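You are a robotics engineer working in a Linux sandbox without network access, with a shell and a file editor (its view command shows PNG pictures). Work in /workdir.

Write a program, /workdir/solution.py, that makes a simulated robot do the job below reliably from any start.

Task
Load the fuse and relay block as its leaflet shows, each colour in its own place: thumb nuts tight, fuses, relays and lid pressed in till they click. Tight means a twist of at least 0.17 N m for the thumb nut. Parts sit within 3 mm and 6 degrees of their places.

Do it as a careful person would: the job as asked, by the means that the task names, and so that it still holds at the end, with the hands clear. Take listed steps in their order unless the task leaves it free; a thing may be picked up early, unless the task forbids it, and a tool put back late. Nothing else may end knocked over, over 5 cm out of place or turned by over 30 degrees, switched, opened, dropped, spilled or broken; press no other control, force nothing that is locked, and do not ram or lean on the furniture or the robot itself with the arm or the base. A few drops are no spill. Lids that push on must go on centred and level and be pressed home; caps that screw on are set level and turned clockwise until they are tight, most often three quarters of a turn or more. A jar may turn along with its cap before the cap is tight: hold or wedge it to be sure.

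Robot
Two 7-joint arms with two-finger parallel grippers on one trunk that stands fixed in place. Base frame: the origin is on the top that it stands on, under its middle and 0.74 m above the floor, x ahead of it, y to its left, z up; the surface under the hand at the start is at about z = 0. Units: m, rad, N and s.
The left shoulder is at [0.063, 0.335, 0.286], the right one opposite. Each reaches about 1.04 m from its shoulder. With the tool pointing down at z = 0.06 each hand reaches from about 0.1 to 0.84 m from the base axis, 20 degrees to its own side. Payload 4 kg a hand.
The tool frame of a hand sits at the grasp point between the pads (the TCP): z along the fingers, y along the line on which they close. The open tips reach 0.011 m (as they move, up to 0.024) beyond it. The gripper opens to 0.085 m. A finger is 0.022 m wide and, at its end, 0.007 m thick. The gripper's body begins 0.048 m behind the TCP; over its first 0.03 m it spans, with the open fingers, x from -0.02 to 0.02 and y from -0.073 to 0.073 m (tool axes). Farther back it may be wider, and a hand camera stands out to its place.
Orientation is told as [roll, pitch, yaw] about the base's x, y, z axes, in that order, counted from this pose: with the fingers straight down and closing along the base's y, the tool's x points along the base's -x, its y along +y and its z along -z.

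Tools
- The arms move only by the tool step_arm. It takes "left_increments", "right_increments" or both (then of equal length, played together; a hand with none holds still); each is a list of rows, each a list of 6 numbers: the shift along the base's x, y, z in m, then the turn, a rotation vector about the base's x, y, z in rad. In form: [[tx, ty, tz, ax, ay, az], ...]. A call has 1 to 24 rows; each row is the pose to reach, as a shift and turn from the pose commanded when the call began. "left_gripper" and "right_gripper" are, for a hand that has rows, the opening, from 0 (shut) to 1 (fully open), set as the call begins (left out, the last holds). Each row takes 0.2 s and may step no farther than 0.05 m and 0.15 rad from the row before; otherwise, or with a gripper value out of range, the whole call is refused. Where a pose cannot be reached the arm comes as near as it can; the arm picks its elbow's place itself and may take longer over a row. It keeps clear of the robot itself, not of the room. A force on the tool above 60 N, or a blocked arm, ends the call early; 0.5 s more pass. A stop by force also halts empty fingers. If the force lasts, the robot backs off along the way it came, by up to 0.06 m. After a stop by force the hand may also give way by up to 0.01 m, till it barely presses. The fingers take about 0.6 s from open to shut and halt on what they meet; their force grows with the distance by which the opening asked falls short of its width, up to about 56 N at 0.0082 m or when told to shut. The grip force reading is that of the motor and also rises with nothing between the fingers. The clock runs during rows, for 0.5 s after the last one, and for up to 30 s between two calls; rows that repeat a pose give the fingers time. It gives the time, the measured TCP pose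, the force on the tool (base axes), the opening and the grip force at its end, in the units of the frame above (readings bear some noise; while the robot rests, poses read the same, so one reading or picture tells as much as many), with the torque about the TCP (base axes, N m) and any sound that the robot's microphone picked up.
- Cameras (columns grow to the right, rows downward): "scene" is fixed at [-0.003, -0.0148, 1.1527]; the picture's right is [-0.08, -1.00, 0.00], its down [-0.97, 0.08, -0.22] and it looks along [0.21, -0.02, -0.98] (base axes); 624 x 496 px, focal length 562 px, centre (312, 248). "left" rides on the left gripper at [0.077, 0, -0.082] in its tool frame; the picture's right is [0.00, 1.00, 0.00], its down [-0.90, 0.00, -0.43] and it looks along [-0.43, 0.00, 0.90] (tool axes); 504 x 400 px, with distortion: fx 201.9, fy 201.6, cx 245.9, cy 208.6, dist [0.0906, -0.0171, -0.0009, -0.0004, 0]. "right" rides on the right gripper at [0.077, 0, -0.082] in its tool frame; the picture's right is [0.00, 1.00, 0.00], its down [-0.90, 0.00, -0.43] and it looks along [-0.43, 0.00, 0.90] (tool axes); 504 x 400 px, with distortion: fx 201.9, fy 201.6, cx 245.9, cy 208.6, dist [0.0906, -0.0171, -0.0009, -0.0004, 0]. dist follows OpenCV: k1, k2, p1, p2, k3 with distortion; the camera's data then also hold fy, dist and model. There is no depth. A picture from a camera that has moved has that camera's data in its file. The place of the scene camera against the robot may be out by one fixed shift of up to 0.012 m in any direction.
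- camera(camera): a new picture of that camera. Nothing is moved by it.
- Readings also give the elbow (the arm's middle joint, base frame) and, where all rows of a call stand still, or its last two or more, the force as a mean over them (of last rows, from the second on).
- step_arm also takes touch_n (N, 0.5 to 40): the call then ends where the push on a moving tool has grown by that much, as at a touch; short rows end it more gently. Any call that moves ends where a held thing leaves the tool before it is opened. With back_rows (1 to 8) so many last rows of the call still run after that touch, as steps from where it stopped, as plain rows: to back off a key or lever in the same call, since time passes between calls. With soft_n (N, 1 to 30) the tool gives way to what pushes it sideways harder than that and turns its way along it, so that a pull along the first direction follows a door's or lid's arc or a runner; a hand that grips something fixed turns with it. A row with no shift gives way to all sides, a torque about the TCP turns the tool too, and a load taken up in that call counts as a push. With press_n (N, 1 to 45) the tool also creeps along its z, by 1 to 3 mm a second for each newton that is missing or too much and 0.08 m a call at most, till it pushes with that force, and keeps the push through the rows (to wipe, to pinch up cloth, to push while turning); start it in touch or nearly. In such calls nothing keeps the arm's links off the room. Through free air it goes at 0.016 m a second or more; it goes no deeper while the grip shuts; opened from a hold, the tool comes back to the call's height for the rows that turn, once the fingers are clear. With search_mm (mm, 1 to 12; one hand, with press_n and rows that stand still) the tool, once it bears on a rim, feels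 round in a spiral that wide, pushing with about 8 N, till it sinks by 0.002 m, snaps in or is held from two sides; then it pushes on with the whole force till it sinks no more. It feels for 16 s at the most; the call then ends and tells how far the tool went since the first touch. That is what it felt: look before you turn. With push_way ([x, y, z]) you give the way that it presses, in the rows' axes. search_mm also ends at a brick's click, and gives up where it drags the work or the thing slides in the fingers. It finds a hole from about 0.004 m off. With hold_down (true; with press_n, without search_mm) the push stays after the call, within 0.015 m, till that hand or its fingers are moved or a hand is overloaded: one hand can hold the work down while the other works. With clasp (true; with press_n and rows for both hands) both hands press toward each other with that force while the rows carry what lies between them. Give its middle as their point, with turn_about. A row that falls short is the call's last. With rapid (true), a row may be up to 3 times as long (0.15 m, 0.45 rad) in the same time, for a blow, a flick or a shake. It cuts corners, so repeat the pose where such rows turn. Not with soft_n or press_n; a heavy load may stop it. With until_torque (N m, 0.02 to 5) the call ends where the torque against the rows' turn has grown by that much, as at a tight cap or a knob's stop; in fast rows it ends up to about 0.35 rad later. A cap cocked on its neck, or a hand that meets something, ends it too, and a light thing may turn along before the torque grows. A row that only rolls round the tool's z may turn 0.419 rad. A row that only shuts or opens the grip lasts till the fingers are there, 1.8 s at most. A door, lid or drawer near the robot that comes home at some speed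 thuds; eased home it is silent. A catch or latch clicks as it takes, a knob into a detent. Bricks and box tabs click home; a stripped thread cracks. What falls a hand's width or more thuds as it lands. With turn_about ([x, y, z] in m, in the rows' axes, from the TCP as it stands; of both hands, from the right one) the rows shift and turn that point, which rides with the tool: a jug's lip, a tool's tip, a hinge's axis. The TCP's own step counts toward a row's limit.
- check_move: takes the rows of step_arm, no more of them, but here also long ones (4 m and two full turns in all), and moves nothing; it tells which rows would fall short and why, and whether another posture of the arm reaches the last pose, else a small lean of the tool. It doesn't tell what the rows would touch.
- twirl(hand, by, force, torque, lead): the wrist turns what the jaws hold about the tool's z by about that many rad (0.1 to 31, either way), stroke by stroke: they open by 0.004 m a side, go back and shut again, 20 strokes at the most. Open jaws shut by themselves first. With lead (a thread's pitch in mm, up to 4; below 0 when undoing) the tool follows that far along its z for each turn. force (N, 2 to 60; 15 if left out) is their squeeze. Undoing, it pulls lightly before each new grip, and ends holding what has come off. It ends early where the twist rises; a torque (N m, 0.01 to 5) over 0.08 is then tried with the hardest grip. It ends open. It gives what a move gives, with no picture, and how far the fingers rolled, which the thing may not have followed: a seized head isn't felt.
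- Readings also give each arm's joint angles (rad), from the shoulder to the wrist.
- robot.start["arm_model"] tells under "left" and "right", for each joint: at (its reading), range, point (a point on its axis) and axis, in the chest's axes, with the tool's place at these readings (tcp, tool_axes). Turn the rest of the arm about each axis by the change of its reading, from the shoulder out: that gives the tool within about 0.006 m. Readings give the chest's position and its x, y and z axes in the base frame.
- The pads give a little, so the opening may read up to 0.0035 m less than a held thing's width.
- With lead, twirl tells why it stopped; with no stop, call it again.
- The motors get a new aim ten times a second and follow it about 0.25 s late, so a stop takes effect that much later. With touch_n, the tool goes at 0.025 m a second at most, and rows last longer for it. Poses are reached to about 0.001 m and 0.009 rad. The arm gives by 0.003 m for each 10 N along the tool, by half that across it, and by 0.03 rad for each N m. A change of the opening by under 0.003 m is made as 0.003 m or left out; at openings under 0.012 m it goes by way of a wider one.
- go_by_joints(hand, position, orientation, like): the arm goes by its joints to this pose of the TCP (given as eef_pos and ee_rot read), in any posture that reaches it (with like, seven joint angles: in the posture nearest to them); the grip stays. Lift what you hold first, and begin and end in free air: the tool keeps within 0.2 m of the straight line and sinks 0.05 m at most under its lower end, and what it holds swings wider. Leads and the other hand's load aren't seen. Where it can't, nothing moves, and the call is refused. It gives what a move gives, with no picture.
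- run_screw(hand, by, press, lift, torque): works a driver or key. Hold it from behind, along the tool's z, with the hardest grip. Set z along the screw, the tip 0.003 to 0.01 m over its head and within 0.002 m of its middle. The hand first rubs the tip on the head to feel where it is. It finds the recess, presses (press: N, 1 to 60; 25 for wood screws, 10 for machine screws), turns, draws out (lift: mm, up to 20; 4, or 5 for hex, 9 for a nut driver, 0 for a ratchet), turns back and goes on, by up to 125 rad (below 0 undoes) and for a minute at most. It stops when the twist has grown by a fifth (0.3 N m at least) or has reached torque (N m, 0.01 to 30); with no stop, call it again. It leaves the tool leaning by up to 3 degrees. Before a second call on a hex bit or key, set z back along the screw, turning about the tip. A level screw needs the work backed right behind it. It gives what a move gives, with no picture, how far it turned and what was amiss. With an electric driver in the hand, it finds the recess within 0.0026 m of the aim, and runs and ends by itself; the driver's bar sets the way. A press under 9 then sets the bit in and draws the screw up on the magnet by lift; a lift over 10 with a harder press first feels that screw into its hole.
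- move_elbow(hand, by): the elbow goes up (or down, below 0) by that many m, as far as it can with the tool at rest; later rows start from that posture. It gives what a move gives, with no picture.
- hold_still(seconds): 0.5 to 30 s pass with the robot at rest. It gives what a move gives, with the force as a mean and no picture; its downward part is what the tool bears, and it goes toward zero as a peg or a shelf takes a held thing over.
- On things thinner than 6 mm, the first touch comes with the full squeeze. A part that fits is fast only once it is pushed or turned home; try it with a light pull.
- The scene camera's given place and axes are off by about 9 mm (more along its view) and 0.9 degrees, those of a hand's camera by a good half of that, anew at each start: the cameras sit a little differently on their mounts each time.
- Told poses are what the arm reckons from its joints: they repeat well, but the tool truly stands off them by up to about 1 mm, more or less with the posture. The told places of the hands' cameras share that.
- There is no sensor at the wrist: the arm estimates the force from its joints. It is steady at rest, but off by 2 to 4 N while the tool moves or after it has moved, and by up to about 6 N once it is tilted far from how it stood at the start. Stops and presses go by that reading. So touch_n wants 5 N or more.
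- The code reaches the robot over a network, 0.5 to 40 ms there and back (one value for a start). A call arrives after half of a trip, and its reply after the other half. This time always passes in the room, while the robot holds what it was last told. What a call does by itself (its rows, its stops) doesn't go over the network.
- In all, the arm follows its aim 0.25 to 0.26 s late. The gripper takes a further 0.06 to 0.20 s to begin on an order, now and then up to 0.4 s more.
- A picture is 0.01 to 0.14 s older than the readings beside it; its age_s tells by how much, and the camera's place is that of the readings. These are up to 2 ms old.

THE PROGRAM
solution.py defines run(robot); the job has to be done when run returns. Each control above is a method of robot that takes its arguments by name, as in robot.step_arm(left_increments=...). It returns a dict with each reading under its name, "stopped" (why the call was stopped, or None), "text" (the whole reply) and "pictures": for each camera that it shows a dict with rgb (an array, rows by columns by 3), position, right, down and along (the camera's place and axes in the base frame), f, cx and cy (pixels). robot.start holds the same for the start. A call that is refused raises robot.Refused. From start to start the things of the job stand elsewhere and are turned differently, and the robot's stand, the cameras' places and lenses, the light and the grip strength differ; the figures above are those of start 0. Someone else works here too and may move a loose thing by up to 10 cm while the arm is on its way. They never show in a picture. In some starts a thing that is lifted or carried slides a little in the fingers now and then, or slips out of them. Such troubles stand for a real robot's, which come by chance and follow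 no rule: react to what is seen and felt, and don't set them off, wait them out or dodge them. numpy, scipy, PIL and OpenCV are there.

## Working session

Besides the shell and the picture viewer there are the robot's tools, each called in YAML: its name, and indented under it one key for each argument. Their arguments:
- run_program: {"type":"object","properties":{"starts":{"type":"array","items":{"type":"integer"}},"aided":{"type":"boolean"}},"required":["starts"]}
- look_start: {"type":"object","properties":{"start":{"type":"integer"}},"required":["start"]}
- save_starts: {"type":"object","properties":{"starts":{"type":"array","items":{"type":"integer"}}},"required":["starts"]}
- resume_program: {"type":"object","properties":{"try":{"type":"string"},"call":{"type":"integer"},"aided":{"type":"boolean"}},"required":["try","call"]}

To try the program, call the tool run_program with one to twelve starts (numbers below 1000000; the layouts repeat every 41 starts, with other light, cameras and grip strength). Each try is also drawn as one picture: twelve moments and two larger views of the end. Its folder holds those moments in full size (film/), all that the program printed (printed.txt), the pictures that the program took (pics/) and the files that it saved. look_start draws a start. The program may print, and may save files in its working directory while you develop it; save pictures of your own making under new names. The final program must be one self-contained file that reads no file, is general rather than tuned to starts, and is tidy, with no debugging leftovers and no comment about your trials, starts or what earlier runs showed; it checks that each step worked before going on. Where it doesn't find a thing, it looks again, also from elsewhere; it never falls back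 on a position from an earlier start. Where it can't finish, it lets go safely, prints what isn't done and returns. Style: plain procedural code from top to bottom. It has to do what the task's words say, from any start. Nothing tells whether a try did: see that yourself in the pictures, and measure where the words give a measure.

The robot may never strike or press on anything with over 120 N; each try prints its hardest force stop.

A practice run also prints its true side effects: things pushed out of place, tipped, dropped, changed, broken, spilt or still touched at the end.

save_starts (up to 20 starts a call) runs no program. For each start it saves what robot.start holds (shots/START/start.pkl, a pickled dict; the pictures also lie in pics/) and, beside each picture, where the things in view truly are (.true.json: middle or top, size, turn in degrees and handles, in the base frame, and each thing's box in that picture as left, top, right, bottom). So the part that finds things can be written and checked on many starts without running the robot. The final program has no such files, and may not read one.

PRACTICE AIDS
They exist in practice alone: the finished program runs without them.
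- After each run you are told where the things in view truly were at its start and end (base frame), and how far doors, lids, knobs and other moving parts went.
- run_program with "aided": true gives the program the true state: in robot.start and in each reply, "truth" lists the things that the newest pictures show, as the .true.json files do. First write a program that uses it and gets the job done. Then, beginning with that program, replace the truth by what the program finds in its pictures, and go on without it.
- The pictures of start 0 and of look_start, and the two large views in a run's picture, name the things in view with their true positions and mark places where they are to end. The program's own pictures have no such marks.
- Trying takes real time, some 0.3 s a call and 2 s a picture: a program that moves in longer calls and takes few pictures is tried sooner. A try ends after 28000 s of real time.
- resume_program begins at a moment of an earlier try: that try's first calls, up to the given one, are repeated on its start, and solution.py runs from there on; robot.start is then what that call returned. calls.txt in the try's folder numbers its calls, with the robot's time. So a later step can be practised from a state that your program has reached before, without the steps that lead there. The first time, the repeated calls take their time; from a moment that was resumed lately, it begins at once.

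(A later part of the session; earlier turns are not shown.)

```bash
cd /workdir && wc -l src/*.py && ls runs | tail
```

```text
   110 src/00_head.py
    81 src/10_geometry.py
   108 src/20_clearance.py
   173 src/30_motion.py
   144 src/40_camera.py
   152 src/45_block.py
    89 src/50_shapes.py
   226 src/55_fit.py
    72 src/60_leaflet.py
   167 src/65_grips.py
   165 src/70_handling.py
   169 src/80_fitting.py
    76 src/90_run.py
    37 src/x_base.py
    35 src/x_e2.py
    23 src/x_e3.py
    19 src/x_e4.py
    50 src/x_e5.py
    18 src/x_e6.py
    45 src/x_e7.py
    15 src/x_e8.py
    41 src/x_h.py
    80 src/x_log.py
     6 src/x_run.py
  2101 total
012_start0
013_start0
014_start0
014_start17
014_start19
014_start28
014_start3
014_start7
015_start0
015_start3
```

```bash
cd /workdir && cat src/00_head.py src/10_geometry.py src/20_clearance.py src/30_motion.py
```

```text
"""Loads the fuse and relay block as its leaflet shows.

Both hand cameras are calibrated on the block, the top is surveyed and the leaflet is read.
Then main fuse, thumb nuts, fuses, relays and lid are fitted in the leaflet's order.
A pose is a pair (position, rotation matrix) in the base frame; units are m, rad and N.
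"""
import functools
import itertools

import cv2
import numpy as np
from scipy.linalg import block_diag
from scipy.optimize import least_squares, linear_sum_assignment
from scipy.spatial.transform import Rotation

HANDS = ("left", "right")
OTHER = {"left": "right", "right": "left"}
X, Y, Z = np.eye(3)

# The robot.
TOOL_DOWN = np.diag([-1.0, 1.0, -1.0])
UPPER_ARM, FOREARM, WRIST_TO_TCP = 0.421, 0.314, 0.309
FULL_OPENING = 0.085
CAMERA_IN_TOOL = np.array([0.077, 0.0, -0.082])
CAMERA_AXES = np.array([[0, -0.903, -0.43], [1, 0, 0], [0, -0.43, 0.903]])
POST = [(np.array([-0.017, 0, 0.095]), np.eye(3), np.array([0.095, 0.03, 0.018])),
        (np.zeros(3), np.eye(3), np.array([0.036, 0.036, 0.3]))]

# The block, in its own frame: origin on the top under its middle, x toward the studs.
DECK_Z, POCKET_RIM_Z, PLINTH_Z = 0.0445, 0.0428, 0.052
DECK_HALF = (0.077, 0.117)
FUSE_POCKETS = [(x, y) for x in (-0.005, -0.051) for y in (0.101, 0.073, 0.045, 0.017)]
RELAY_POCKETS = [(x, y) for x in (0.049, 0.0, -0.049) for y in (-0.0397, -0.0897)]
POCKETS = ([(x, y, 0.015, 0.0049) for x, y in FUSE_POCKETS]
           + [(x, y, 0.0115, 0.0145) for x, y in RELAY_POCKETS])
STUDS = [(0.0524, 0.077), (0.0524, 0.026)]

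FUSE_COLOURS, RELAY_COLOURS = ["red", "yellow", "green", "blue"], ["black", "purple", "teal"]

# The leaflet's stand.
LEAFLET_WIDTH, LEAFLET_LENGTH, LEAFLET_SLOPE = 0.42, 0.305, np.radians(60)

# Things in their own frames, upright and centred, in mm: layers of one colour (None: the thing's own),
# each made of prisms (middle, half size, number of sides).
SHAPES = {
    "fuse": [(None, [((0, 0, 6.2), (4.5, 14.5, 10.8), 4)]),
             ("steel", [((0, y, -10.8), (0.5, 4, 6.2), 4) for y in (-8, 8)])],
    "relay": [(None, [((0, 0, 6), (11, 14, 13), 4)]),
              ("brass", [((x, y, -13), (0.5, 3.2, 6), 4) for x in (-5.5, 5.5) for y in (-8, 8)])],
    "thumb nut": [(None, [((0, 0, 7), (12.5, 12.5, 5.5), 12)]), ("brass", [((0, 0, -5.5), (8, 8, 7), 8)])],
    "main fuse": [(None, [((0, 0, 0), (14.5, 9.5, 7), 4)]),
                  ("copper", [((x, 0, -6), (9.7, 8.5, 1), 4) for x in (-24.2, 24.2)])],
    "lid": [(None, [((0, 0, -10), (121, 81, 26), 4)]), ("black", [((0, 0, 26), (7, 35, 10), 4)])],
    "rack": [(None, [((0, 0, 0), (55, 90, 9), 4)])],
    "leaflet": [(None, [((0, 0, 0), (152, 210, 2), 4)])],
}
PLUGS, PIN_LENGTH = ("fuse", "relay"), 0.012

QUARTER = np.array([[0, -1.0, 0], [1, 0, 0], [0, 0, 1]])
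ON_ITS_FACE = np.array([[0, 0, -1.0], [0, 1, 0], [1, 0, 0]])
ON_ITS_EDGE = np.array([[1, 0, 0], [0, 0, -1.0], [0, 1, 0]])
UPRIGHT, UPSIDE_DOWN = np.eye(3), np.diag([1.0, -1, -1])
ROLLING = Rotation.from_euler("x", 108, degrees=True).as_matrix()

# The ways in which each kind of thing can lie, the usual one first.
SIDES = {"fuse": np.array([ON_ITS_FACE, ON_ITS_EDGE, UPSIDE_DOWN]),
         "relay": np.array([ON_ITS_FACE, ON_ITS_EDGE, UPSIDE_DOWN, UPRIGHT]),
         "thumb nut": np.array([UPRIGHT, UPSIDE_DOWN, ROLLING.T, ON_ITS_EDGE]),
         "main fuse": np.array([UPRIGHT, UPSIDE_DOWN, ON_ITS_EDGE]),
         "lid": np.array([UPRIGHT]), "rack": np.array([UPRIGHT])}

# The faces by which each kind can be held, in mm: a frame whose y is the closing line, the faces' middle
# in the thing's frame, and their half size in that frame.
ROUND = [Rotation.from_euler("z", angle, degrees=True).as_matrix() for angle in range(0, 180, 30)]
GRIP_FACES = {
    "fuse": [(UPRIGHT, (0, 0, 6.2), (4.5, 14.5, 10.8)), (QUARTER, (0, 0, 6.2), (14.5, 4.5, 10.8)),
             (ON_ITS_EDGE, (0, 0, 0), (3, 17, 12))],
    "relay": [(UPRIGHT, (0, 0, 6), (11, 14, 13)), (QUARTER, (0, 0, 6), (14, 11, 13)), (ON_ITS_EDGE, (0, 0, 0), (6, 19, 9))],
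    "thumb nut": [(way, (0, 0, 7), (6, 12.3, 5.5)) for way in ROUND] + [(ON_ITS_EDGE, (0, 0, 0), (6, 12.5, 6))],
    "main fuse": [(UPRIGHT, (0, 0, 0), (12, 9.5, 7)), (ON_ITS_EDGE, (0, 0, 0), (12, 7, 9.5))],
    "lid": [(QUARTER, (0, 0, 26), (12, 7, 10))],
}
GRIP_DEPTH = {"thumb nut": -0.002, "main fuse": -0.004, "lid": 0.019}

# Per kind, the heights of its middle: where the fingers let go of it in the block, and when it is home.
LET_GO_Z = {"fuse": 0.049, "relay": 0.051, "thumb nut": 0.0735, "main fuse": 0.059, "lid": 0.0735}
ENTRY = {"fuse": 0.0125, "relay": 0.0125, "thumb nut": 0.002, "main fuse": 0.0105, "lid": 0.007}
HOME_Z = {"fuse": 0.042, "relay": 0.046, "thumb nut": 0.0665, "main fuse": 0.059, "lid": 0.0723}

# Colours: hue and its spread in degrees, and the saturation that counts as full.
HUES = {"red": (2, 9, 0.6), "orange": (22, 5, 0.7), "wood": (33, 7, 0.3), "yellow": (50, 8, 0.7),
        "green": (129, 16, 0.48), "teal": (180, 16, 0.55), "blue": (222, 16, 0.55), "purple": (271, 18, 0.35)}

HOVER = 0.04
NUT_TORQUE = 0.25
SEARCH_HEIGHTS = {"rack": (0.018,), "lid": (0.05,)}

# Where no grip is square to a thing, it is taken askew by one of these turns.
SKEWS = np.radians([(0, 0, 0), (0, 0, 20), (0, 0, -20), (15, 0, 0), (-15, 0, 0), (0, 15, 0), (0, -15, 0)])

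RANDOM = np.random.default_rng(1)

now = {}        # the newest readings
shoulder = {}   # per hand, where its shoulder is
mount = {}      # per hand, how its camera sits off its told place: shift and turn
white = {}      # per camera, the gains that make the block's deck neutral
block = {}      # per hand, the block's pose as that hand finds it
fixtures = {}   # by name, the boxes of things that are in the way
parts = []      # the job's things
held = {}       # per hand, the part in it, its pose in the tool frame and the width held
# ---------------------------------------------------------------- geometry

def turn(vector):
    return Rotation.from_rotvec(vector).as_matrix()


def turn_of(matrix):
    return Rotation.from_matrix(matrix).as_rotvec()


def length(vector):
    return np.linalg.norm(vector, axis=-1)


def unit(vector):
    return vector / np.maximum(length(vector), 1e-12)[..., None]


def wrap(angle):
    return (angle + np.pi) % (2 * np.pi) - np.pi


def about_z(angle):
    return turn(np.multiply.outer(angle, Z))


def chain(a, b):
    """The pose b, given in the frame a. Either may be an array of poses."""
    return a[0] + np.einsum("...ij,...j->...i", a[1], b[0]), a[1] @ b[1]


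def invert(pose):
    back = np.swapaxes(pose[1], -1, -2)
    return -np.einsum("...ij,...j->...i", back, pose[0]), back


def place(pose, points):
    return pose[0][..., None, :] + points @ np.swapaxes(pose[1], -1, -2)


def shifted(pose, shift):
    return pose[0] + shift, pose[1]


def pick_out(poses, index):
    return poses[0][index], poses[1][index]


def gap_between(a, b):
    return length(a[0] - b[0]), length(turn_of(a[1] @ np.swapaxes(b[1], -1, -2)))


def corners(half):
    return np.array(list(itertools.product((-1, 1), repeat=3))) * half


def box(pose, middle, half):
    return pose[0] + pose[1] @ np.array(middle, float), pose[1], np.array(half, float)


def box_distance(points, a_box):
    beyond = np.abs((points - a_box[0]) @ a_box[1]) - a_box[2]
    return length(np.maximum(beyond, 0)) + np.minimum(beyond.max(-1), 0)


def rod_distance(points, rod):
    start, end, radius = rod
    along = np.clip((points - start) @ (end - start) / ((end - start) @ (end - start)), 0, 1)
    return length(points - start - along[..., None] * (end - start)) - radius


def crosses(start, end, a_box):
    """Whether the lines from start to end pass through the box."""
    a, b = (start - a_box[0]) @ a_box[1], (end - a_box[0]) @ a_box[1]
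    way = np.where(b == a, 1e-12, b - a)
    enter, leave = (-np.sign(way) * a_box[2] - a) / way, (np.sign(way) * a_box[2] - a) / way
    return np.maximum(enter.max(-1), 0) < np.minimum(leave.min(-1), 1)


def combinations(*lists):
    return [grid.ravel() for grid in np.meshgrid(*lists)]
# ---------------------------------------------------------------- reach and clearance

def tool_pose(hand):
    rotation = Rotation.from_euler("xyz", now[hand + "_ee_rot"]).as_matrix() @ TOOL_DOWN
    return np.array(now[hand + "_eef_pos"], float), rotation


def opening(hand):
    return now[hand + "_gripper_width"]


def tip_reach(width):
    """How far the fingertips stand beyond the TCP: they swing forward as they shut."""
    return np.sqrt(0.0575 ** 2 - (width / 2 - 0.0057) ** 2) - 0.033


@functools.cache
def hand_balls(width):
    """The hand as balls (x, y, z, radius) in the tool frame; the radii hold a margin."""
    tip, balls = tip_reach(width), []
    for side in (-1, 1):
        for back in np.linspace(0, 0.036, 7):
            for out in (0, 0.0075 + back / 7):
                balls += [(x, side * (width / 2 + out), tip - back, 0)
                          for x in np.linspace(-0.011, 0.011, 4)]
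        joints = np.array([(width / 2 + 0.007, tip - 0.046), (width / 2 + 0.024, tip - 0.053),
                           (0.054 + width / 7, -0.075), (0.035, -0.085)])
        for start, end, count in zip(joints, joints[1:], (2, 4, 2)):
            for y, z in np.linspace(start, end, count, endpoint=False):
                balls += [(x, side * y, z, 0.010) for x in (-0.0115, 0.0115)]
    balls += [(0, y, -0.071, 0.024) for y in (-0.02, 0, 0.02)]
    balls += [(0, 0, z, 0.045) for z in np.arange(-0.115, -0.28, -0.03)]
    balls += [(-0.046, y, z, 0.017) for y in (-0.009, 0.009) for z in (-0.094, -0.113)]
    balls += [(0.081, 0, -0.098, 0.025), (0.055, 0, -0.118, 0.015), (0, 0, -WRIST_TO_TCP, 0.07)]
    balls += [(0.056, y, -0.158, 0.028) for y in (-0.026, 0, 0.026)]
    return np.array(balls)


def robot_rods(hand):
    """What of the robot a hand has to keep off: the arms' feet, the post and, if the hand is named, the other arm."""
    rods = [(shoulder[h] * [1, 1, 0], shoulder[h] * [1, 1, 0.5], 0.053) for h in HANDS]
    rods += [(shoulder[h] * [1, 1, 0.6], shoulder[h], 0.068) for h in HANDS]
    rods += [(-0.05 * Z, 0.025 * Z, 0.052), (0.1 * Z, np.array([-0.15, 0, 0.72]), 0.03)]
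    if hand:
        tcp, rotation = tool_pose(OTHER[hand])
        elbow, wrist = np.array(now[OTHER[hand] + "_elbow"]), tcp - WRIST_TO_TCP * rotation[:, 2]
        rods += [(shoulder[OTHER[hand]], elbow, 0.08), (elbow, wrist, 0.08), (wrist, tcp, 0.11)]
    return rods


def clearance(hand, poses, balls, boxes, floor=0.0):
    """For each tool pose, the least distance of the balls from top, boxes and robot, good up to 0.03 m."""
    points = place(poses, balls[..., :3])
    radii = np.broadcast_to(balls[..., 3], points.shape[:2])
    least = points[..., 2] - floor - radii
    low, high = points.min(0) - radii[:1].T - 0.031, points.max(0) + radii[:1].T + 0.031
    for shape, distance in [(a_box, box_distance) for a_box in boxes + POST] + [(rod, rod_distance) for rod in robot_rods(hand)]:
        ends = place(shape, corners(shape[2])) if distance is box_distance else np.add.outer(
            [-shape[2], shape[2]], np.array(shape[:2])).reshape(4, 3)
        near = ((ends.max(0) > low) & (ends.min(0) < high)).all(1)
        if near.any():
            least[:, near] = np.minimum(least[:, near], distance(points[:, near], shape) - radii[:, near])
    return least.min(-1)


def obstacles(without=None):
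    return ([a_box for group in fixtures.values() for a_box in group]
            + [a_box for part in parts if part["pose"] and part is not without for a_box in part_boxes(part)])


def arm_terms(hand, poses):
    """Tool poses as the arm has them: the wrist's bearing, distance and height from the
    arm's foot, the tool's lean (two numbers) and its twist, 0 with the camera outward."""
    wrist = poses[0] - WRIST_TO_TCP * poses[1][..., 2] - shoulder[hand] * [1, 1, 0]
    bearing = np.arctan2(wrist[..., 1], wrist[..., 0])
    rotation = about_z(-bearing) @ poses[1]
    axis = np.cross(-Z, rotation[..., 2])
    lean = unit(axis) * np.arctan2(length(axis), -rotation[..., 2, 2])[..., None]
    upright = turn(-lean) @ rotation
    twist = np.arctan2(upright[..., 1, 0], upright[..., 0, 0])
    return np.stack([bearing, length(wrist[..., :2]), wrist[..., 2], lean[..., 0], lean[..., 1], twist], -1)


def poses_of_terms(hand, terms):
    lean = turn(np.concatenate([terms[..., 3:5], 0 * terms[..., :1]], -1))
    rotation = about_z(terms[..., 0]) @ lean @ about_z(terms[..., 5] + np.pi) @ TOOL_DOWN
    wrist = np.stack([terms[..., 1] * np.cos(terms[..., 0]), terms[..., 1] * np.sin(terms[..., 0]),
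                      terms[..., 2]], -1) + shoulder[hand] * [1, 1, 0]
    return wrist + WRIST_TO_TCP * rotation[..., 2], rotation


def strain(hand, poses):
    """How awkward each pose is for the arm: 0 is easy, and infinite is out of reach."""
    terms = arm_terms(hand, poses)
    bearing, out, rise = terms[..., 0], terms[..., 1], terms[..., 2] - shoulder[hand][2]
    span = np.hypot(out, rise)
    inner = np.arccos(np.clip((FOREARM ** 2 + span ** 2 - UPPER_ARM ** 2) / (2 * FOREARM * span), -1, 1))
    slope = np.arctan2(rise, out) - inner
    forearm = np.stack([np.cos(slope) * np.cos(bearing), np.cos(slope) * np.sin(bearing), np.sin(slope)], -1)
    bend = np.arccos(np.clip((forearm * poses[1][..., 2]).sum(-1), -1, 1))
    upper = np.arctan2(out - FOREARM * np.cos(slope), rise - FOREARM * np.sin(slope))
    cost = (np.maximum(0.29 - out, 0) * 20 + np.maximum(span - 0.66, 0) * 15 + np.maximum(bend - 1.65, 0) * 3
            + np.maximum(0.25 - bend, 0) * 2 + np.maximum(np.abs(terms[..., 5]) - 2.5, 0)
            + np.maximum(np.abs(bearing) - 1.3, 0) * 2 + np.maximum(0.2 - upper, 0) * 2)
    inward = bearing * (-1 if hand == "left" else 1)
    behind_post = (inward > 1.45) & (out * np.sin(inward) > 0.17)
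    return np.where((out > 0.254) & (span < 0.718) & (bend < 1.97) & (np.abs(bearing) < 2.2) & ~behind_post,
                    cost, np.inf)
# ---------------------------------------------------------------- motion

def note(reply):
    now.update(reply)
    return reply


def rows_for(start, poses):
    """Poses as rows: shifts and turns from the start, the turns running on past half a circle."""
    turns, last = turn_of(poses[1] @ start[1].T), np.zeros(3)
    for k, vector in enumerate(turns):
        turns[k] = last = min((vector + n * 2 * np.pi * unit(vector) for n in (-1, 0, 1)),
                              key=lambda option: length(option - last))
    return np.hstack([poses[0] - start[0], turns])


def straight(start, end, count=None):
    shift, angle = gap_between(start, end)
    count = count or int(max(shift / 0.008, angle / 0.03)) + 1
    share = np.arange(1, count + 1)[:, None] / count
    return start[0] + share * (end[0] - start[0]), turn(share * turn_of(end[1] @ start[1].T)) @ start[1]


def joined(*paths):
    return np.concatenate([path[0] for path in paths]), np.concatenate([path[1] for path in paths])


def step(robot, hand, rows, width=None, **options):
    options[hand + "_increments"] = np.asarray(rows, float).tolist()
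    if width is not None:
        options[hand + "_gripper"] = float(np.clip(width / FULL_OPENING, 0, 1))
    return note(robot.step_arm(**options))


def follow(robot, hand, path, width=None, pace=0.045, **options):
    """Plays a finely divided path in as few rows as the pace allows. Tells why it stopped, if it did."""
    while len(path[0]):
        fine = rows_for(tool_pose(hand), path)
        rows, last, k = [], np.zeros(6), 0
        while k < len(fine) and len(rows) < 24 and length(last[3:]) < 2.6:
            excess = np.maximum(length(fine[k:, :3] - last[:3]) / pace, length(fine[k:, 3:] - last[3:]) / 0.145)
            if excess[0] > 1:
                last = last + (fine[k] - last) / (excess[0] + 0.01)
            else:
                k += int(np.argmax(excess > 1)) or len(excess)
                last = fine[k - 1]
            rows.append(last)
        reply = step(robot, hand, rows, width, **options)
        if reply["stopped"]:
            return reply["stopped"]
        path = pick_out(path, slice(k, None))
    return None


def go_straight(robot, hand, pose, width=None, pace=0.045, **options):
    start = tool_pose(hand)
    shift, angle = gap_between(start, pose)
    count = int(max(shift / pace, angle / 0.145) * 1.02) + 1
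    return follow(robot, hand, straight(start, pose, count), width, pace, **options)


def set_fingers(robot, hand, width, rows=1):
    return step(robot, hand, np.zeros((rows, 6)), width)


def carried_balls(hand, width):
    balls = hand_balls(width)
    if hand in held:
        outline = place(held[hand]["pose"], part_outline(held[hand]["part"]["kind"]))
        balls = np.vstack([balls, np.pad(outline, ((0, 0), (0, 1)))])
    return balls


def routes(hand, goal, width):
    """Yields clear paths to the goal: up, round the arm's own foot, and down. The easiest come first."""
    start, balls, boxes = tool_pose(hand), carried_balls(hand, width), obstacles()
    joints = now[hand + "_joint angles"]
    wound = (joints[4] + joints[6]) * (-1 if hand == "left" else 1)
    ends = clearance(hand, (np.array([start[0], goal[0]]), np.array([start[1], goal[1]])), balls, boxes)
    first, last = arm_terms(hand, start), arm_terms(hand, goal)
    twist = wound + wrap(first[5] - wound)
    twists = [t for t in last[5] + np.array([-2 * np.pi, 0, 2 * np.pi]) if abs(t) < 4.0]
    for end_twist in sorted(twists, key=lambda t: abs(t - twist) + 6 * max(abs(t) - 2.9, 0)):
        for height, bulge in sorted(itertools.product((0, 0.09, 0.13, 0.18, 0.25, 0.33, 0.4), (0, 0.08, -0.08, 0.18)),
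                                    key=lambda option: option[0] + 2 * abs(option[1])):
            up = shifted(start, max(height - start[0][2], 0) * Z)
            over = shifted(goal, max(height - goal[0][2], 0) * Z)
            a, b = arm_terms(hand, up), arm_terms(hand, over)
            a[5], b[5] = twist, end_twist
            share = np.linspace(0, 1, int(np.abs((b - a) * [40, 80, 80, 30, 30, 25]).max() + 200 * abs(bulge)) + 2)[1:]
            terms = a + share[:, None] * (b - a)
            terms[:, 1] = np.maximum(terms[:, 1] + bulge * np.sin(np.pi * share), min(a[1], b[1], 0.26))
            path = joined(straight(start, up), poses_of_terms(hand, terms), straight(over, goal))
            reach = np.abs(path[0] - start[0]).sum(1), np.abs(path[0] - goal[0]).sum(1)
            wanted = np.minimum(0.022, np.minimum(ends[0] + 0.1 * reach[0], ends[1] + 0.1 * reach[1]) - 0.002)
            if (clearance(hand, path, balls, boxes) > wanted).all():
                yield path
                break


def arm_can_follow(robot, hand, path):
    rows = rows_for(tool_pose(hand), path)
    keep = np.unique(np.linspace(len(rows) - 1, 0, 24, endpoint=False).round().astype(int))
    try:
        reply = robot.check_move(**{hand + "_increments": rows[keep].tolist()})
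    except robot.Refused:
        return False
    return not any("fall short" in name for name in reply)


def find_route(robot, hand, goal, width, then=None):
    """A route to the goal that the arm can follow, and go on from to the pose 'then'."""
    for path in routes(hand, goal, width):
        if arm_can_follow(robot, hand, joined(path, straight(goal, then)) if then else path):
            return path
    return None


def rest_pose(hand):
    return poses_of_terms(hand, np.array([0.8 if hand == "left" else -0.8, 0.41, 0.64, 0, 0, 0]))


def unwind(robot, hand):
    """Lifts the hand, and sets the arm straight by its joints: elbow up, camera outward."""
    terms = arm_terms(hand, tool_pose(hand))
    terms[:5] = np.clip(terms[0], -1.2, 1.2), 0.41, 0.66, 0, 0
    for path in routes(hand, poses_of_terms(hand, terms), opening(hand)):
        follow(robot, hand, path)
        break
    if tool_pose(hand)[0][2] < 0.2:
        go_straight(robot, hand, shifted(tool_pose(hand), 0.15 * Z))
    terms[5] = 0
    position, rotation = poses_of_terms(hand, terms)
    like = [terms[0] * (-1 if hand == "left" else 1), 0.25, 0, 1.4, 0, 1.5, 0]
    try:
        note(robot.go_by_joints(hand=hand, position=position.tolist(), like=like,
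                                orientation=Rotation.from_matrix(rotation @ TOOL_DOWN).as_euler("xyz").tolist()))
    except robot.Refused:
        note(robot.move_elbow(hand=hand, by=0.3))


def contorted(hand):
    joints = np.abs(now[hand + "_joint angles"])
    return joints[2] > 0.9 or joints[4] > 1.3


def travel(robot, hand, goal, width=None, then=None):
    """Takes the hand to the goal through free air. Tells whether it got there."""
    wide = opening(hand) if width is None else max(width, opening(hand))
    path = find_route(robot, hand, goal, wide, then)
    if path is None and contorted(hand):
        unwind(robot, hand)
        path = find_route(robot, hand, goal, wide, then)
    if path is None or follow(robot, hand, path, width):
        return False
    shift, angle = gap_between(tool_pose(hand), goal)
    if shift > 0.003 or angle > 0.03:
        go_straight(robot, hand, goal)
        shift, angle = gap_between(tool_pose(hand), goal)
    return shift < 0.004 and angle < 0.04


def reach_out(robot, hand, goal, width=None, then=None):
    """Travels with one hand, once the other is out of the way."""
    park(robot, OTHER[hand])
    return travel(robot, hand, goal, width, then)


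def park(robot, hand):
    if gap_between(tool_pose(hand), rest_pose(hand))[0] > 0.01:
        if not travel(robot, hand, rest_pose(hand)) or contorted(hand):
            unwind(robot, hand)
            travel(robot, hand, rest_pose(hand))
```

```bash
cd /workdir && cat src/40_camera.py src/45_block.py src/50_shapes.py
```

```text
# ---------------------------------------------------------------- cameras

def view_of(name, picture):
    """A picture with all that is needed to use it later."""
    left, _, right = np.linalg.svd(np.array([picture["right"], picture["down"], picture["along"]]).T)
    view = {"name": name, "rgb": np.asarray(picture["rgb"], np.uint8),
            "told": (np.array(picture["position"], float), left @ right),
            "focal": np.array([picture["f"], picture.get("fy", picture["f"])]),
            "centre": np.array([picture["cx"], picture["cy"]]),
            "dist": np.array(picture.get("dist", np.zeros(5)), float)}
    if name in HANDS:
        view.update(tool=tool_pose(name), opening=opening(name))
    return view


def snap(robot, name):
    return view_of(name, robot.camera(camera=name)["pictures"][name])


def eye(view, correction=None):
    """The camera's true pose."""
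    correction = mount.get(view["name"], np.zeros(6)) if correction is None else correction
    return chain(view["told"], (correction[:3], turn(correction[3:])))


def project(view, points, pose=None):
    pose = pose or eye(view)
    local = (points - pose[0]) @ pose[1]
    flat = local[..., :2] / np.maximum(local[..., 2:], 0.005)
    k1, k2, p1, p2, k3 = view["dist"]
    x, y = np.clip(flat[..., 0], -2, 2), np.clip(flat[..., 1], -2, 2)
    r2 = np.minimum(x * x + y * y, 3.0)
    bent = flat * (1 + r2 * (k1 + r2 * (k2 + r2 * k3)))[..., None]
    bent += np.stack([2 * p1 * x * y + p2 * (r2 + 2 * x * x), p1 * (r2 + 2 * y * y) + 2 * p2 * x * y], -1)
    return bent * view["focal"] + view["centre"]


def sight_lines(view, pixels):
    flat = (np.asarray(pixels, float) - view["centre"]) / view["focal"]
    flat = cv2.undistortPoints(flat.reshape(-1, 1, 2), np.eye(3), view["dist"]).reshape(flat.shape)
    return np.concatenate([flat, np.ones_like(flat[..., :1])], -1) @ eye(view)[1].T


def at_height(view, pixels, height):
    lines, origin = sight_lines(view, pixels), eye(view)[0]
    return origin + lines * ((height - origin[2]) / np.minimum(lines[..., 2], -1e-3))[..., None]


def sample(image, pixels, how=cv2.INTER_LINEAR):
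    """The image at these pixels, 0 outside it."""
    grid = np.clip(pixels, -9, 9999).astype(np.float32).reshape(-1, pixels.shape[-2], 2)
    pieces = [cv2.remap(image, grid[k:k + 30000], None, how) for k in range(0, len(grid), 30000)]
    return np.concatenate(pieces).reshape(pixels.shape[:-1] + image.shape[2:])


def plane(pose, half_x, half_y, cell):
    """A grid of points on a pose's xy plane; rows run along its x, columns along its y."""
    xs, ys = (np.arange(-round(half / cell), round(half / cell) + 1) * cell for half in (half_x, half_y))
    return pose[0] + xs[:, None, None] * pose[1][:, 0] + ys[None, :, None] * pose[1][:, 1]


def paint(view, mask, points, value=1):
    """Fills the outline of these points in a mask."""
    pixels = np.clip(project(view, points), -2000, 2000)
    cv2.fillConvexPoly(mask, cv2.convexHull((pixels * 16).astype(np.int32)), value, shift=4)


def unhidden(view):
    """The pixels that the camera's own hand leaves free."""
    if "free" not in view:
        view["free"] = np.ones(view["rgb"].shape[:2], np.uint8)
        if view["name"] in HANDS:
            half, tip = view["opening"] / 2, tip_reach(view["opening"])
            pad = [(x, half + out, tip - back) for x in (-0.0112, 0.0112)
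                   for out, back in ((0, 0), (0.008, 0), (0, 0.04), (0.014, 0.04))]
            link = [(x, y, z) for x in (-0.02, 0.02) for y, z in
                    ((half, tip - 0.04), (half + 0.032, tip - 0.044), (0.075, -0.06), (0.004 + half / 4, -0.06))]
            palm = [(x, y, z) for x in (-0.02, 0.014) for y in (-0.035, 0.035) for z in (-0.05, -0.07)]
            for piece, side in itertools.product((pad, link, palm), (-1, 1)):
                paint(view, view["free"], place(view["tool"], np.array(piece) * [1, side, 1]), 0)
    return view["free"]


def looking_at(target, distance, bearing, elevation, spin=0.0, above_middle=0.3):
    """Tool poses from which the hand's camera sees the target clear of the fingers. The camera stands
    off the target toward the bearing, upright unless it is spun about its line of sight."""
    slant = np.arcsin(0.43) - above_middle
    line = np.array([-np.sin(slant), 0, np.cos(slant)])
    rotation = (about_z(np.asarray(bearing) + np.pi)
                @ turn(np.multiply.outer(np.asarray(elevation) - np.pi / 2 + slant, Y))
                @ TOOL_DOWN @ turn(np.multiply.outer(spin, line)))
    reach = np.einsum("...ij,...j->...i", rotation, CAMERA_IN_TOOL + np.multiply.outer(distance, line))
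    return target - reach, rotation


def sight_blockers(without=None, kinds=("lid", "rack")):
    feet = [(shoulder[hand] * [1, 1, 0], np.eye(3), np.array([0.048, 0.048, 0.35])) for hand in HANDS]
    large = [a_box for part in parts if part["kind"] in kinds and part["pose"]
             and part is not without for a_box in part_boxes(part)]
    return feet + POST + large + [a_box for group in fixtures.values() for a_box in group]


def sight_quality(poses, points):
    """How well a hand's camera sees each point from each tool pose: 1 from straight above at 0.2 m."""
    position, rotation = chain(poses, (CAMERA_IN_TOOL, CAMERA_AXES))
    local = (points - position[:, None]) @ rotation
    across, down = np.abs(local[..., 0]) / np.abs(local[..., 2]), local[..., 1] / np.abs(local[..., 2])
    seen = (local[..., 2] > 0) & (down > -0.78) & (((across < 0.95) & (down < 0.08)) | ((across < 0.2) & (down < 0.45)))
    for a_box in sight_blockers():
        seen &= ~crosses(position[:, None], points, a_box)
    return seen * 0.2 * (position[:, None, 2] - points[:, 2]) / length(local) ** 2


def free_for_looking(hand, poses):
    usable = strain(hand, poses) < 1.0
    if usable.any():
        usable[usable] = clearance(hand, pick_out(poses, usable), hand_balls(FULL_OPENING), obstacles()) > 0.02
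    return pick_out(poses, usable)


def survey(robot, middle, half, enough):
    """Pictures of the top within a rectangle, from places chosen to show all of it, most of it twice."""
    points = plane((middle * [1, 1, 0] + 0.01 * Z, np.eye(3)), *half, 0.03).reshape(-1, 3)
    x, y, bearing, elevation, spin = combinations(
        *(middle[k] + np.linspace(-1, 1, 4 + 3 * k) * max(half[k] - 0.05, 0.05) for k in (0, 1)),
        np.radians(np.arange(0, 360, 45)), np.radians([65, 85]), [0, np.pi])
    candidates = looking_at(np.stack([x, y, 0 * x], 1), 0.33, bearing + RANDOM.uniform(-0.4, 0.4), elevation, spin)
    poses = {hand: free_for_looking(hand, candidates) for hand in HANDS}
    quality = {hand: np.minimum(sight_quality(poses[hand], points), 0.45) for hand in HANDS}
    wanted, chosen, views = np.ones(len(points)), {hand: [] for hand in HANDS}, []
    for _ in range(16):
        gains = {hand: quality[hand] @ wanted / (1 + strain(hand, poses[hand])) for hand in HANDS if len(quality[hand])}
        hand = max(gains, key=lambda name: gains[name].max())
        if gains[hand].max() < enough * len(points):
            break
        chosen[hand].append(int(gains[hand].argmax()))
        wanted *= 1 - 1.7 * quality[hand][chosen[hand][-1]]
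        quality[hand][gap_between(poses[hand], pick_out(poses[hand], chosen[hand][-1]))[0] < 0.08] = 0
    for hand in HANDS:
        for k in sorted(chosen[hand], key=lambda k: arm_terms(hand, poses[hand])[k, 0]):
            if travel(robot, hand, pick_out(poses[hand], k), FULL_OPENING):
                views.append(snap(robot, hand))
        park(robot, hand)
    return views
# ---------------------------------------------------------------- the block, and calibration on it

def flat_pose(x, y, yaw):
    return np.array([x, y, 0.0]), about_z(yaw)


def deck_drawing(cell, yaw):
    """The block from above, light with dark pockets, and the mask of its deck."""
    points = plane(flat_pose(0, 0, -yaw), 0.142, 0.142, cell / 2)
    x, y = points[..., 0], points[..., 1]
    drawing = np.ones(x.shape, np.float32)
    for px, py, half_x, half_y in POCKETS + [(*np.mean(STUDS, 0), 0.0125, 0.038)]:
        drawing[(abs(x - px) < half_x) & (abs(y - py) < half_y)] = 0
    deck = (abs(x) < DECK_HALF[0]) & (abs(y) < DECK_HALF[1])
    return cv2.blur(drawing, (3, 3))[::2, ::2], deck[::2, ::2].astype(np.float32)


def match_deck(view, pose, reach, cell, yaws):
    """Where the deck fits best within reach of the pose: (fit, position, yaw from the pose's)."""
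    points = plane(shifted(pose, POCKET_RIM_Z * Z), reach[0] + 0.142, reach[1] + 0.142, cell)
    pixels = project(view, points)
    seen = sample(unhidden(view).astype(np.float32), pixels)
    light = sample(view["rgb"].min(2).astype(np.float32), pixels)
    light = (light - cv2.blur(light * seen, (25, 25)) / (cv2.blur(seen, (25, 25)) + 1e-3)) * seen
    best = (0, pose[0], 0)
    for yaw in yaws:
        drawing, deck = deck_drawing(cell, yaw)
        drawing = (drawing - cv2.blur(drawing * deck, (25, 25)) / (cv2.blur(deck, (25, 25)) + 1e-3)) * deck
        energy = cv2.matchTemplate(light * light, deck, cv2.TM_CCORR) + 50 * deck.sum()
        fit = cv2.matchTemplate(light, drawing, cv2.TM_CCORR) / np.sqrt(energy * (drawing ** 2).sum())
        row, column = np.unravel_index(fit.argmax(), fit.shape)
        if fit.max() > best[0]:
            best = (fit.max(), points[row + len(deck) // 2, column + len(deck) // 2] * [1, 1, 0], yaw)
    return best


def find_block(views):
    found = [match_deck(view, flat_pose(0.35, 0, 0), (0.25, 0.45), 0.003, np.radians(np.arange(-180, 180, 6)))
             + (view["name"] in HANDS,) for view in views]
    fit, position, yaw, _ = max(found, key=lambda entry: entry[0] + 0.1 * entry[3])
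    return (position, about_z(yaw)) if fit > 0.5 else None


def pocket_rims():
    """Points on the pockets' rims, and the ways that lead from them out onto the deck."""
    points, ways = [], []
    for x, y, half_x, half_y in POCKETS:
        for side in (-1, 1):
            for share in np.linspace(-0.7, 0.7, 2 if half_y < 0.01 else 5):
                points.append((x + side * half_x, y + share * half_y, POCKET_RIM_Z))
                ways.append(side * X)
            for share in np.linspace(-0.7, 0.7, 5):
                points.append((x + share * half_x, y + side * half_y, POCKET_RIM_Z))
                ways.append(side * Y)
    return np.array(points), np.array(ways)


def find_edges(view, image, points, ways, reach):
    """Looks along each way for the steepest rise of the image near its point, which lies on a level edge.
    Gives the pixels found, the edges' normals and the image's values before and after the rise."""
    pixels = project(view, points)
    along = unit(project(view, points + 1e-4 * np.cross(ways, Z)) - pixels)
    normals = along[:, ::-1] * [1, -1]
    normals *= np.sign(((project(view, points + 1e-4 * ways) - pixels) * normals).sum(1))[:, None]
    steps = np.arange(-reach - 1.25, reach + 1.3, 0.25)
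    values = sample(image, pixels[:, None] + steps[:, None] * normals[:, None], cv2.INTER_CUBIC)
    rise = values[:, 8:] - values[:, :-8]
    each, k = np.arange(len(points)), rise[:, 1:-1].argmax(1) + 1
    before, at, after = rise[each, k - 1], rise[each, k], rise[each, k + 1]
    fraction = np.clip((before - after) / np.minimum(2 * (before - 2 * at + after), -1e-6), -1, 1)
    found = pixels + (steps[k + 4] + fraction / 4)[:, None] * normals
    return found, normals, values[each, k], values[each, k + 8]


def rim_measures(view, pose, reach):
    """The pockets' rims as the view shows them: (points in the block's frame, pixels, normals)."""
    points, ways = pocket_rims()
    world, outward = place(pose, points), ways @ pose[1].T
    pixels, normals, dark, light = find_edges(view, view["rgb"][..., 2].astype(np.float32), world, outward, reach)
    toward = unit(eye(view)[0] - world)
    free = sample(cv2.erode(unhidden(view), np.ones((9, 9)), borderValue=0), pixels, cv2.INTER_NEAREST)
    good = (dark < 0.75 * light) & (light - dark > 15) & (free > 0) & ((toward * outward).sum(1) < 0.75 * toward[:, 2])
    return points[good], pixels[good], normals[good]


def rim_misfit(view, measures, pose, camera=None):
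    return ((project(view, place(pose, measures[0]), camera) - measures[1]) * measures[2]).sum(1)


def moved(pose, change):
    return pose[0] + change[..., :3], turn(change[..., 3:]) @ pose[1]


def measure_block(view, pose):
    """Locks on to the pockets in one view. Gives their measures, or None if they don't fit."""
    fit, position, yaw = match_deck(view, pose, (0.04, 0.04), 0.001, np.radians(np.arange(-4, 5, 2)))
    pose = position, about_z(yaw) @ pose[1]
    for reach in (4, 3, 2, 1.5):
        measures = rim_measures(view, pose, reach)
        if fit < 0.35 or len(measures[0]) < 60:
            return None
        result = least_squares(lambda change: rim_misfit(view, measures, moved(pose, change)), np.zeros(6),
                               loss="soft_l1", f_scale=0.3, x_scale=1e-3)
        pose = moved(pose, result.x)
    return measures if np.median(np.abs(result.fun)) < 0.4 else None


def fit_mount(hand, sights, guess):
    """Finds the camera's mounting and the block's pose that explain all views of the pockets."""
    def misfit(x):
        return np.concatenate([rim_misfit(view, measures, flat_pose(*x[:3]), eye(view, x[3:]))
                               for view, measures in sights])

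    start = np.r_[guess[0][:2], turn_of(guess[1])[2], np.zeros(6)]
    result = least_squares(misfit, start, loss="soft_l1", f_scale=0.3, x_scale=1e-3)
    block[hand], mount[hand] = flat_pose(*result.x[:3]), result.x[3:]
    bare = place(block[hand], np.array([(x, -0.008, DECK_Z) for x in np.linspace(-0.06, 0.06, 25)]))
    deck = np.median([np.median(sample(view["rgb"], project(view, bare)), 0) for view, _ in sights], 0)
    white[hand] = 150 / deck
    for view, _ in sights:
        view.pop("free", None)
    return np.median(np.abs(result.fun)) < 0.6


def set_block_boxes(pose):
    fixtures["block"] = [box(pose, (0, 0, 0), (0.081, 0.121, 0.037)), box(pose, (0, 0, 0), (*DECK_HALF, DECK_Z)),
                         box(pose, (0, 0, 0), (0.012, 0.141, 0.007)),
                         box(pose, (*np.mean(STUDS, 0), 0), (0.0125, 0.038, PLINTH_Z))]


def calibrate(robot, hand, guess):
    """Looks at the block from ways as different as can be reached, and fits the camera to it."""
    circle = np.radians(np.arange(0, 360, 30))
    bearings, spins = combinations(circle, circle)
    poses = looking_at(guess[0] + DECK_Z * Z, 0.21, bearings, np.radians(60), spins)
    usable = (strain(hand, poses) < 1.2) & (clearance(hand, poses, hand_balls(FULL_OPENING), obstacles()) > 0.03)
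    chosen = []
    while usable.any() and len(chosen) < 14:
        apart = sum(-1 / (0.1 + length(turn_of(poses[1] @ poses[1][k].T))) ** 2
                    - 0.1 / (0.1 + length(poses[1][:, 2] - poses[1][k, 2])) ** 2 for k in chosen)
        chosen.append(int(np.argmax(np.where(usable, apart - 0.3 * strain(hand, poses), -np.inf))))
        usable[chosen[-1]] = False
    twists, sights = arm_terms(hand, poses)[:, 5], []
    way = -np.sign(arm_terms(hand, tool_pose(hand))[5]) or 1
    for k in sorted(chosen[:8], key=lambda k: way * twists[k]) + chosen[8:]:
        if travel(robot, hand, pick_out(poses, k), FULL_OPENING):
            view = snap(robot, hand)
            measures = measure_block(view, guess)
            sights += [(view, measures)] if measures else []
        if len(sights) >= 8 and fit_mount(hand, sights, guess):
            return [view for view, _ in sights]
    return []
# ---------------------------------------------------------------- shapes and colours

def mesh(pieces):
    """Upright prisms as corners, edges, and the signs with which the edges run round the faces."""
    points, edges, faces = [], [], []
    for middle, half, sides in pieces:
        k = np.arange(sides)
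        angles = (k + 0.5) * 2 * np.pi / sides
        ring = np.stack([np.cos(angles), np.sin(angles), 0 * k], 1) / (np.cos(np.pi / 4) if sides == 4 else 0.99)
        low, high = len(points) + k, len(points) + sides + k
        edges += [*zip(low, np.roll(low, -1)), *zip(high, np.roll(high, -1)), *zip(low, high)]
        points += [*((ring - Z) * half + middle), *((ring + Z) * half + middle)]
        one = np.eye(sides)
        faces.append(np.block([[one, -one, np.roll(one, 1, 1) - one], [np.repeat(np.eye(3)[:2], sides, 1)]]))
    return np.array(points) / 1000, np.array(edges), block_diag(*faces)


def part_boxes(part):
    return [box(part["pose"], np.divide(middle, 1000), np.divide(half, 1000))
            for layer in SHAPES[part["kind"]] for middle, half, _ in layer[1]]


@functools.cache
def meshes(kind):
    return [mesh(pieces) for _, pieces in SHAPES[kind]]


@functools.cache
def part_outline(kind):
    """Points along the edges of a kind of thing."""
    return np.concatenate([np.linspace(points[a], points[b], int(length(points[a] - points[b]) / 0.02) + 1, False)
                           for points, edges, _ in meshes(kind) for a, b in edges])


def resting(kind, x, y, rotation, support=0.0):
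    """The poses in which a thing, so turned, lies on a level support."""
    lowest = (part_outline(kind) @ rotation[..., 2, :, None])[..., 0].min(-1)
    return np.stack(np.broadcast_arrays(x, y, support - lowest), -1), rotation


def ramp(value, none, full):
    return np.clip((value - none) / (full - none), 0, 1)


def tints(rgb):
    """Hue in degrees, saturation and brightness."""
    a, b = rgb[..., 0] - (rgb[..., 1] + rgb[..., 2]) / 2, (rgb[..., 1] - rgb[..., 2]) * 0.866
    light = (rgb[..., 0] + rgb[..., 1] + rgb[..., 2]) / 3
    return np.degrees(np.arctan2(b, a)), np.hypot(a, b) / (light + 0.05), light


def share_of(colour, rgb):
    """How far each pixel of an evenly lit picture has this colour, from 0 to 1."""
    hue, saturation, light = tints(rgb)
    green = rgb[..., 1] - (rgb[..., 0] + rgb[..., 2]) / 2
    if colour in HUES:
        middle, spread, full = HUES[colour]
        off = np.abs((hue - middle + 180) % 360 - 180)
        return ramp(off, 2 * spread, spread) * ramp(saturation * np.maximum(light, 1), 0.2 if colour == "green" else 0.1, full)
    if colour == "mat":
        return ramp(np.abs(hue - 128), 55, 35) * ramp(green / (light + 0.05), 0.04, 0.08) * ramp(saturation, 0.4, 0.28)
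    dull = ramp(saturation * np.minimum(light, 1), 0.25, 0.12)
    if colour == "black":
        return dull * ramp(green, 0.11, 0.02) * ramp(light, 1.7, 1.3)
    if colour == "steel":
        return dull * ramp(green / (light + 0.05), 0.11, 0.03) * ramp(light, 0.5, 0.8)
    if colour == "grey":
        return dull * ramp(green / (light + 0.05), 0.13, 0.075)
    warm = ramp(np.abs(hue - (45 if colour == "brass" else 25)), 40, 22) * ramp(saturation, 0.1, 0.4)
    wood = (colour == "brass") * ramp(np.abs(hue - 32), 11, 7) * ramp(np.abs(saturation - 0.42), 0.25, 0.17)
    return np.maximum(warm, ramp(light, 1.35, 1.7)) * (1 - wood)


def glare(rgb):
    """How far each pixel is bleached, so that it tells nothing of a colour."""
    _, saturation, light = tints(rgb)
    return ramp(light, 1.15, 1.35) * ramp(saturation, 0.35, 0.2)


def evenly_lit(view):
    """The picture with its colour cast and shadows taken out: the mat has a brightness of 1."""
    if "even" not in view:
        rgb = view["rgb"] * (white[view["name"]] / 117).astype(np.float32)
        small = cv2.resize(rgb, None, fx=0.25, fy=0.25, interpolation=cv2.INTER_AREA)
        mat = share_of("mat", small)
        light = ((cv2.GaussianBlur(small.mean(2) * mat, (0, 0), 7) + 0.0085)
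                 / (cv2.GaussianBlur(mat, (0, 0), 7) + 0.01))
        view["even"] = rgb / cv2.resize(light, rgb.shape[1::-1])[..., None]
    return view["even"]
```

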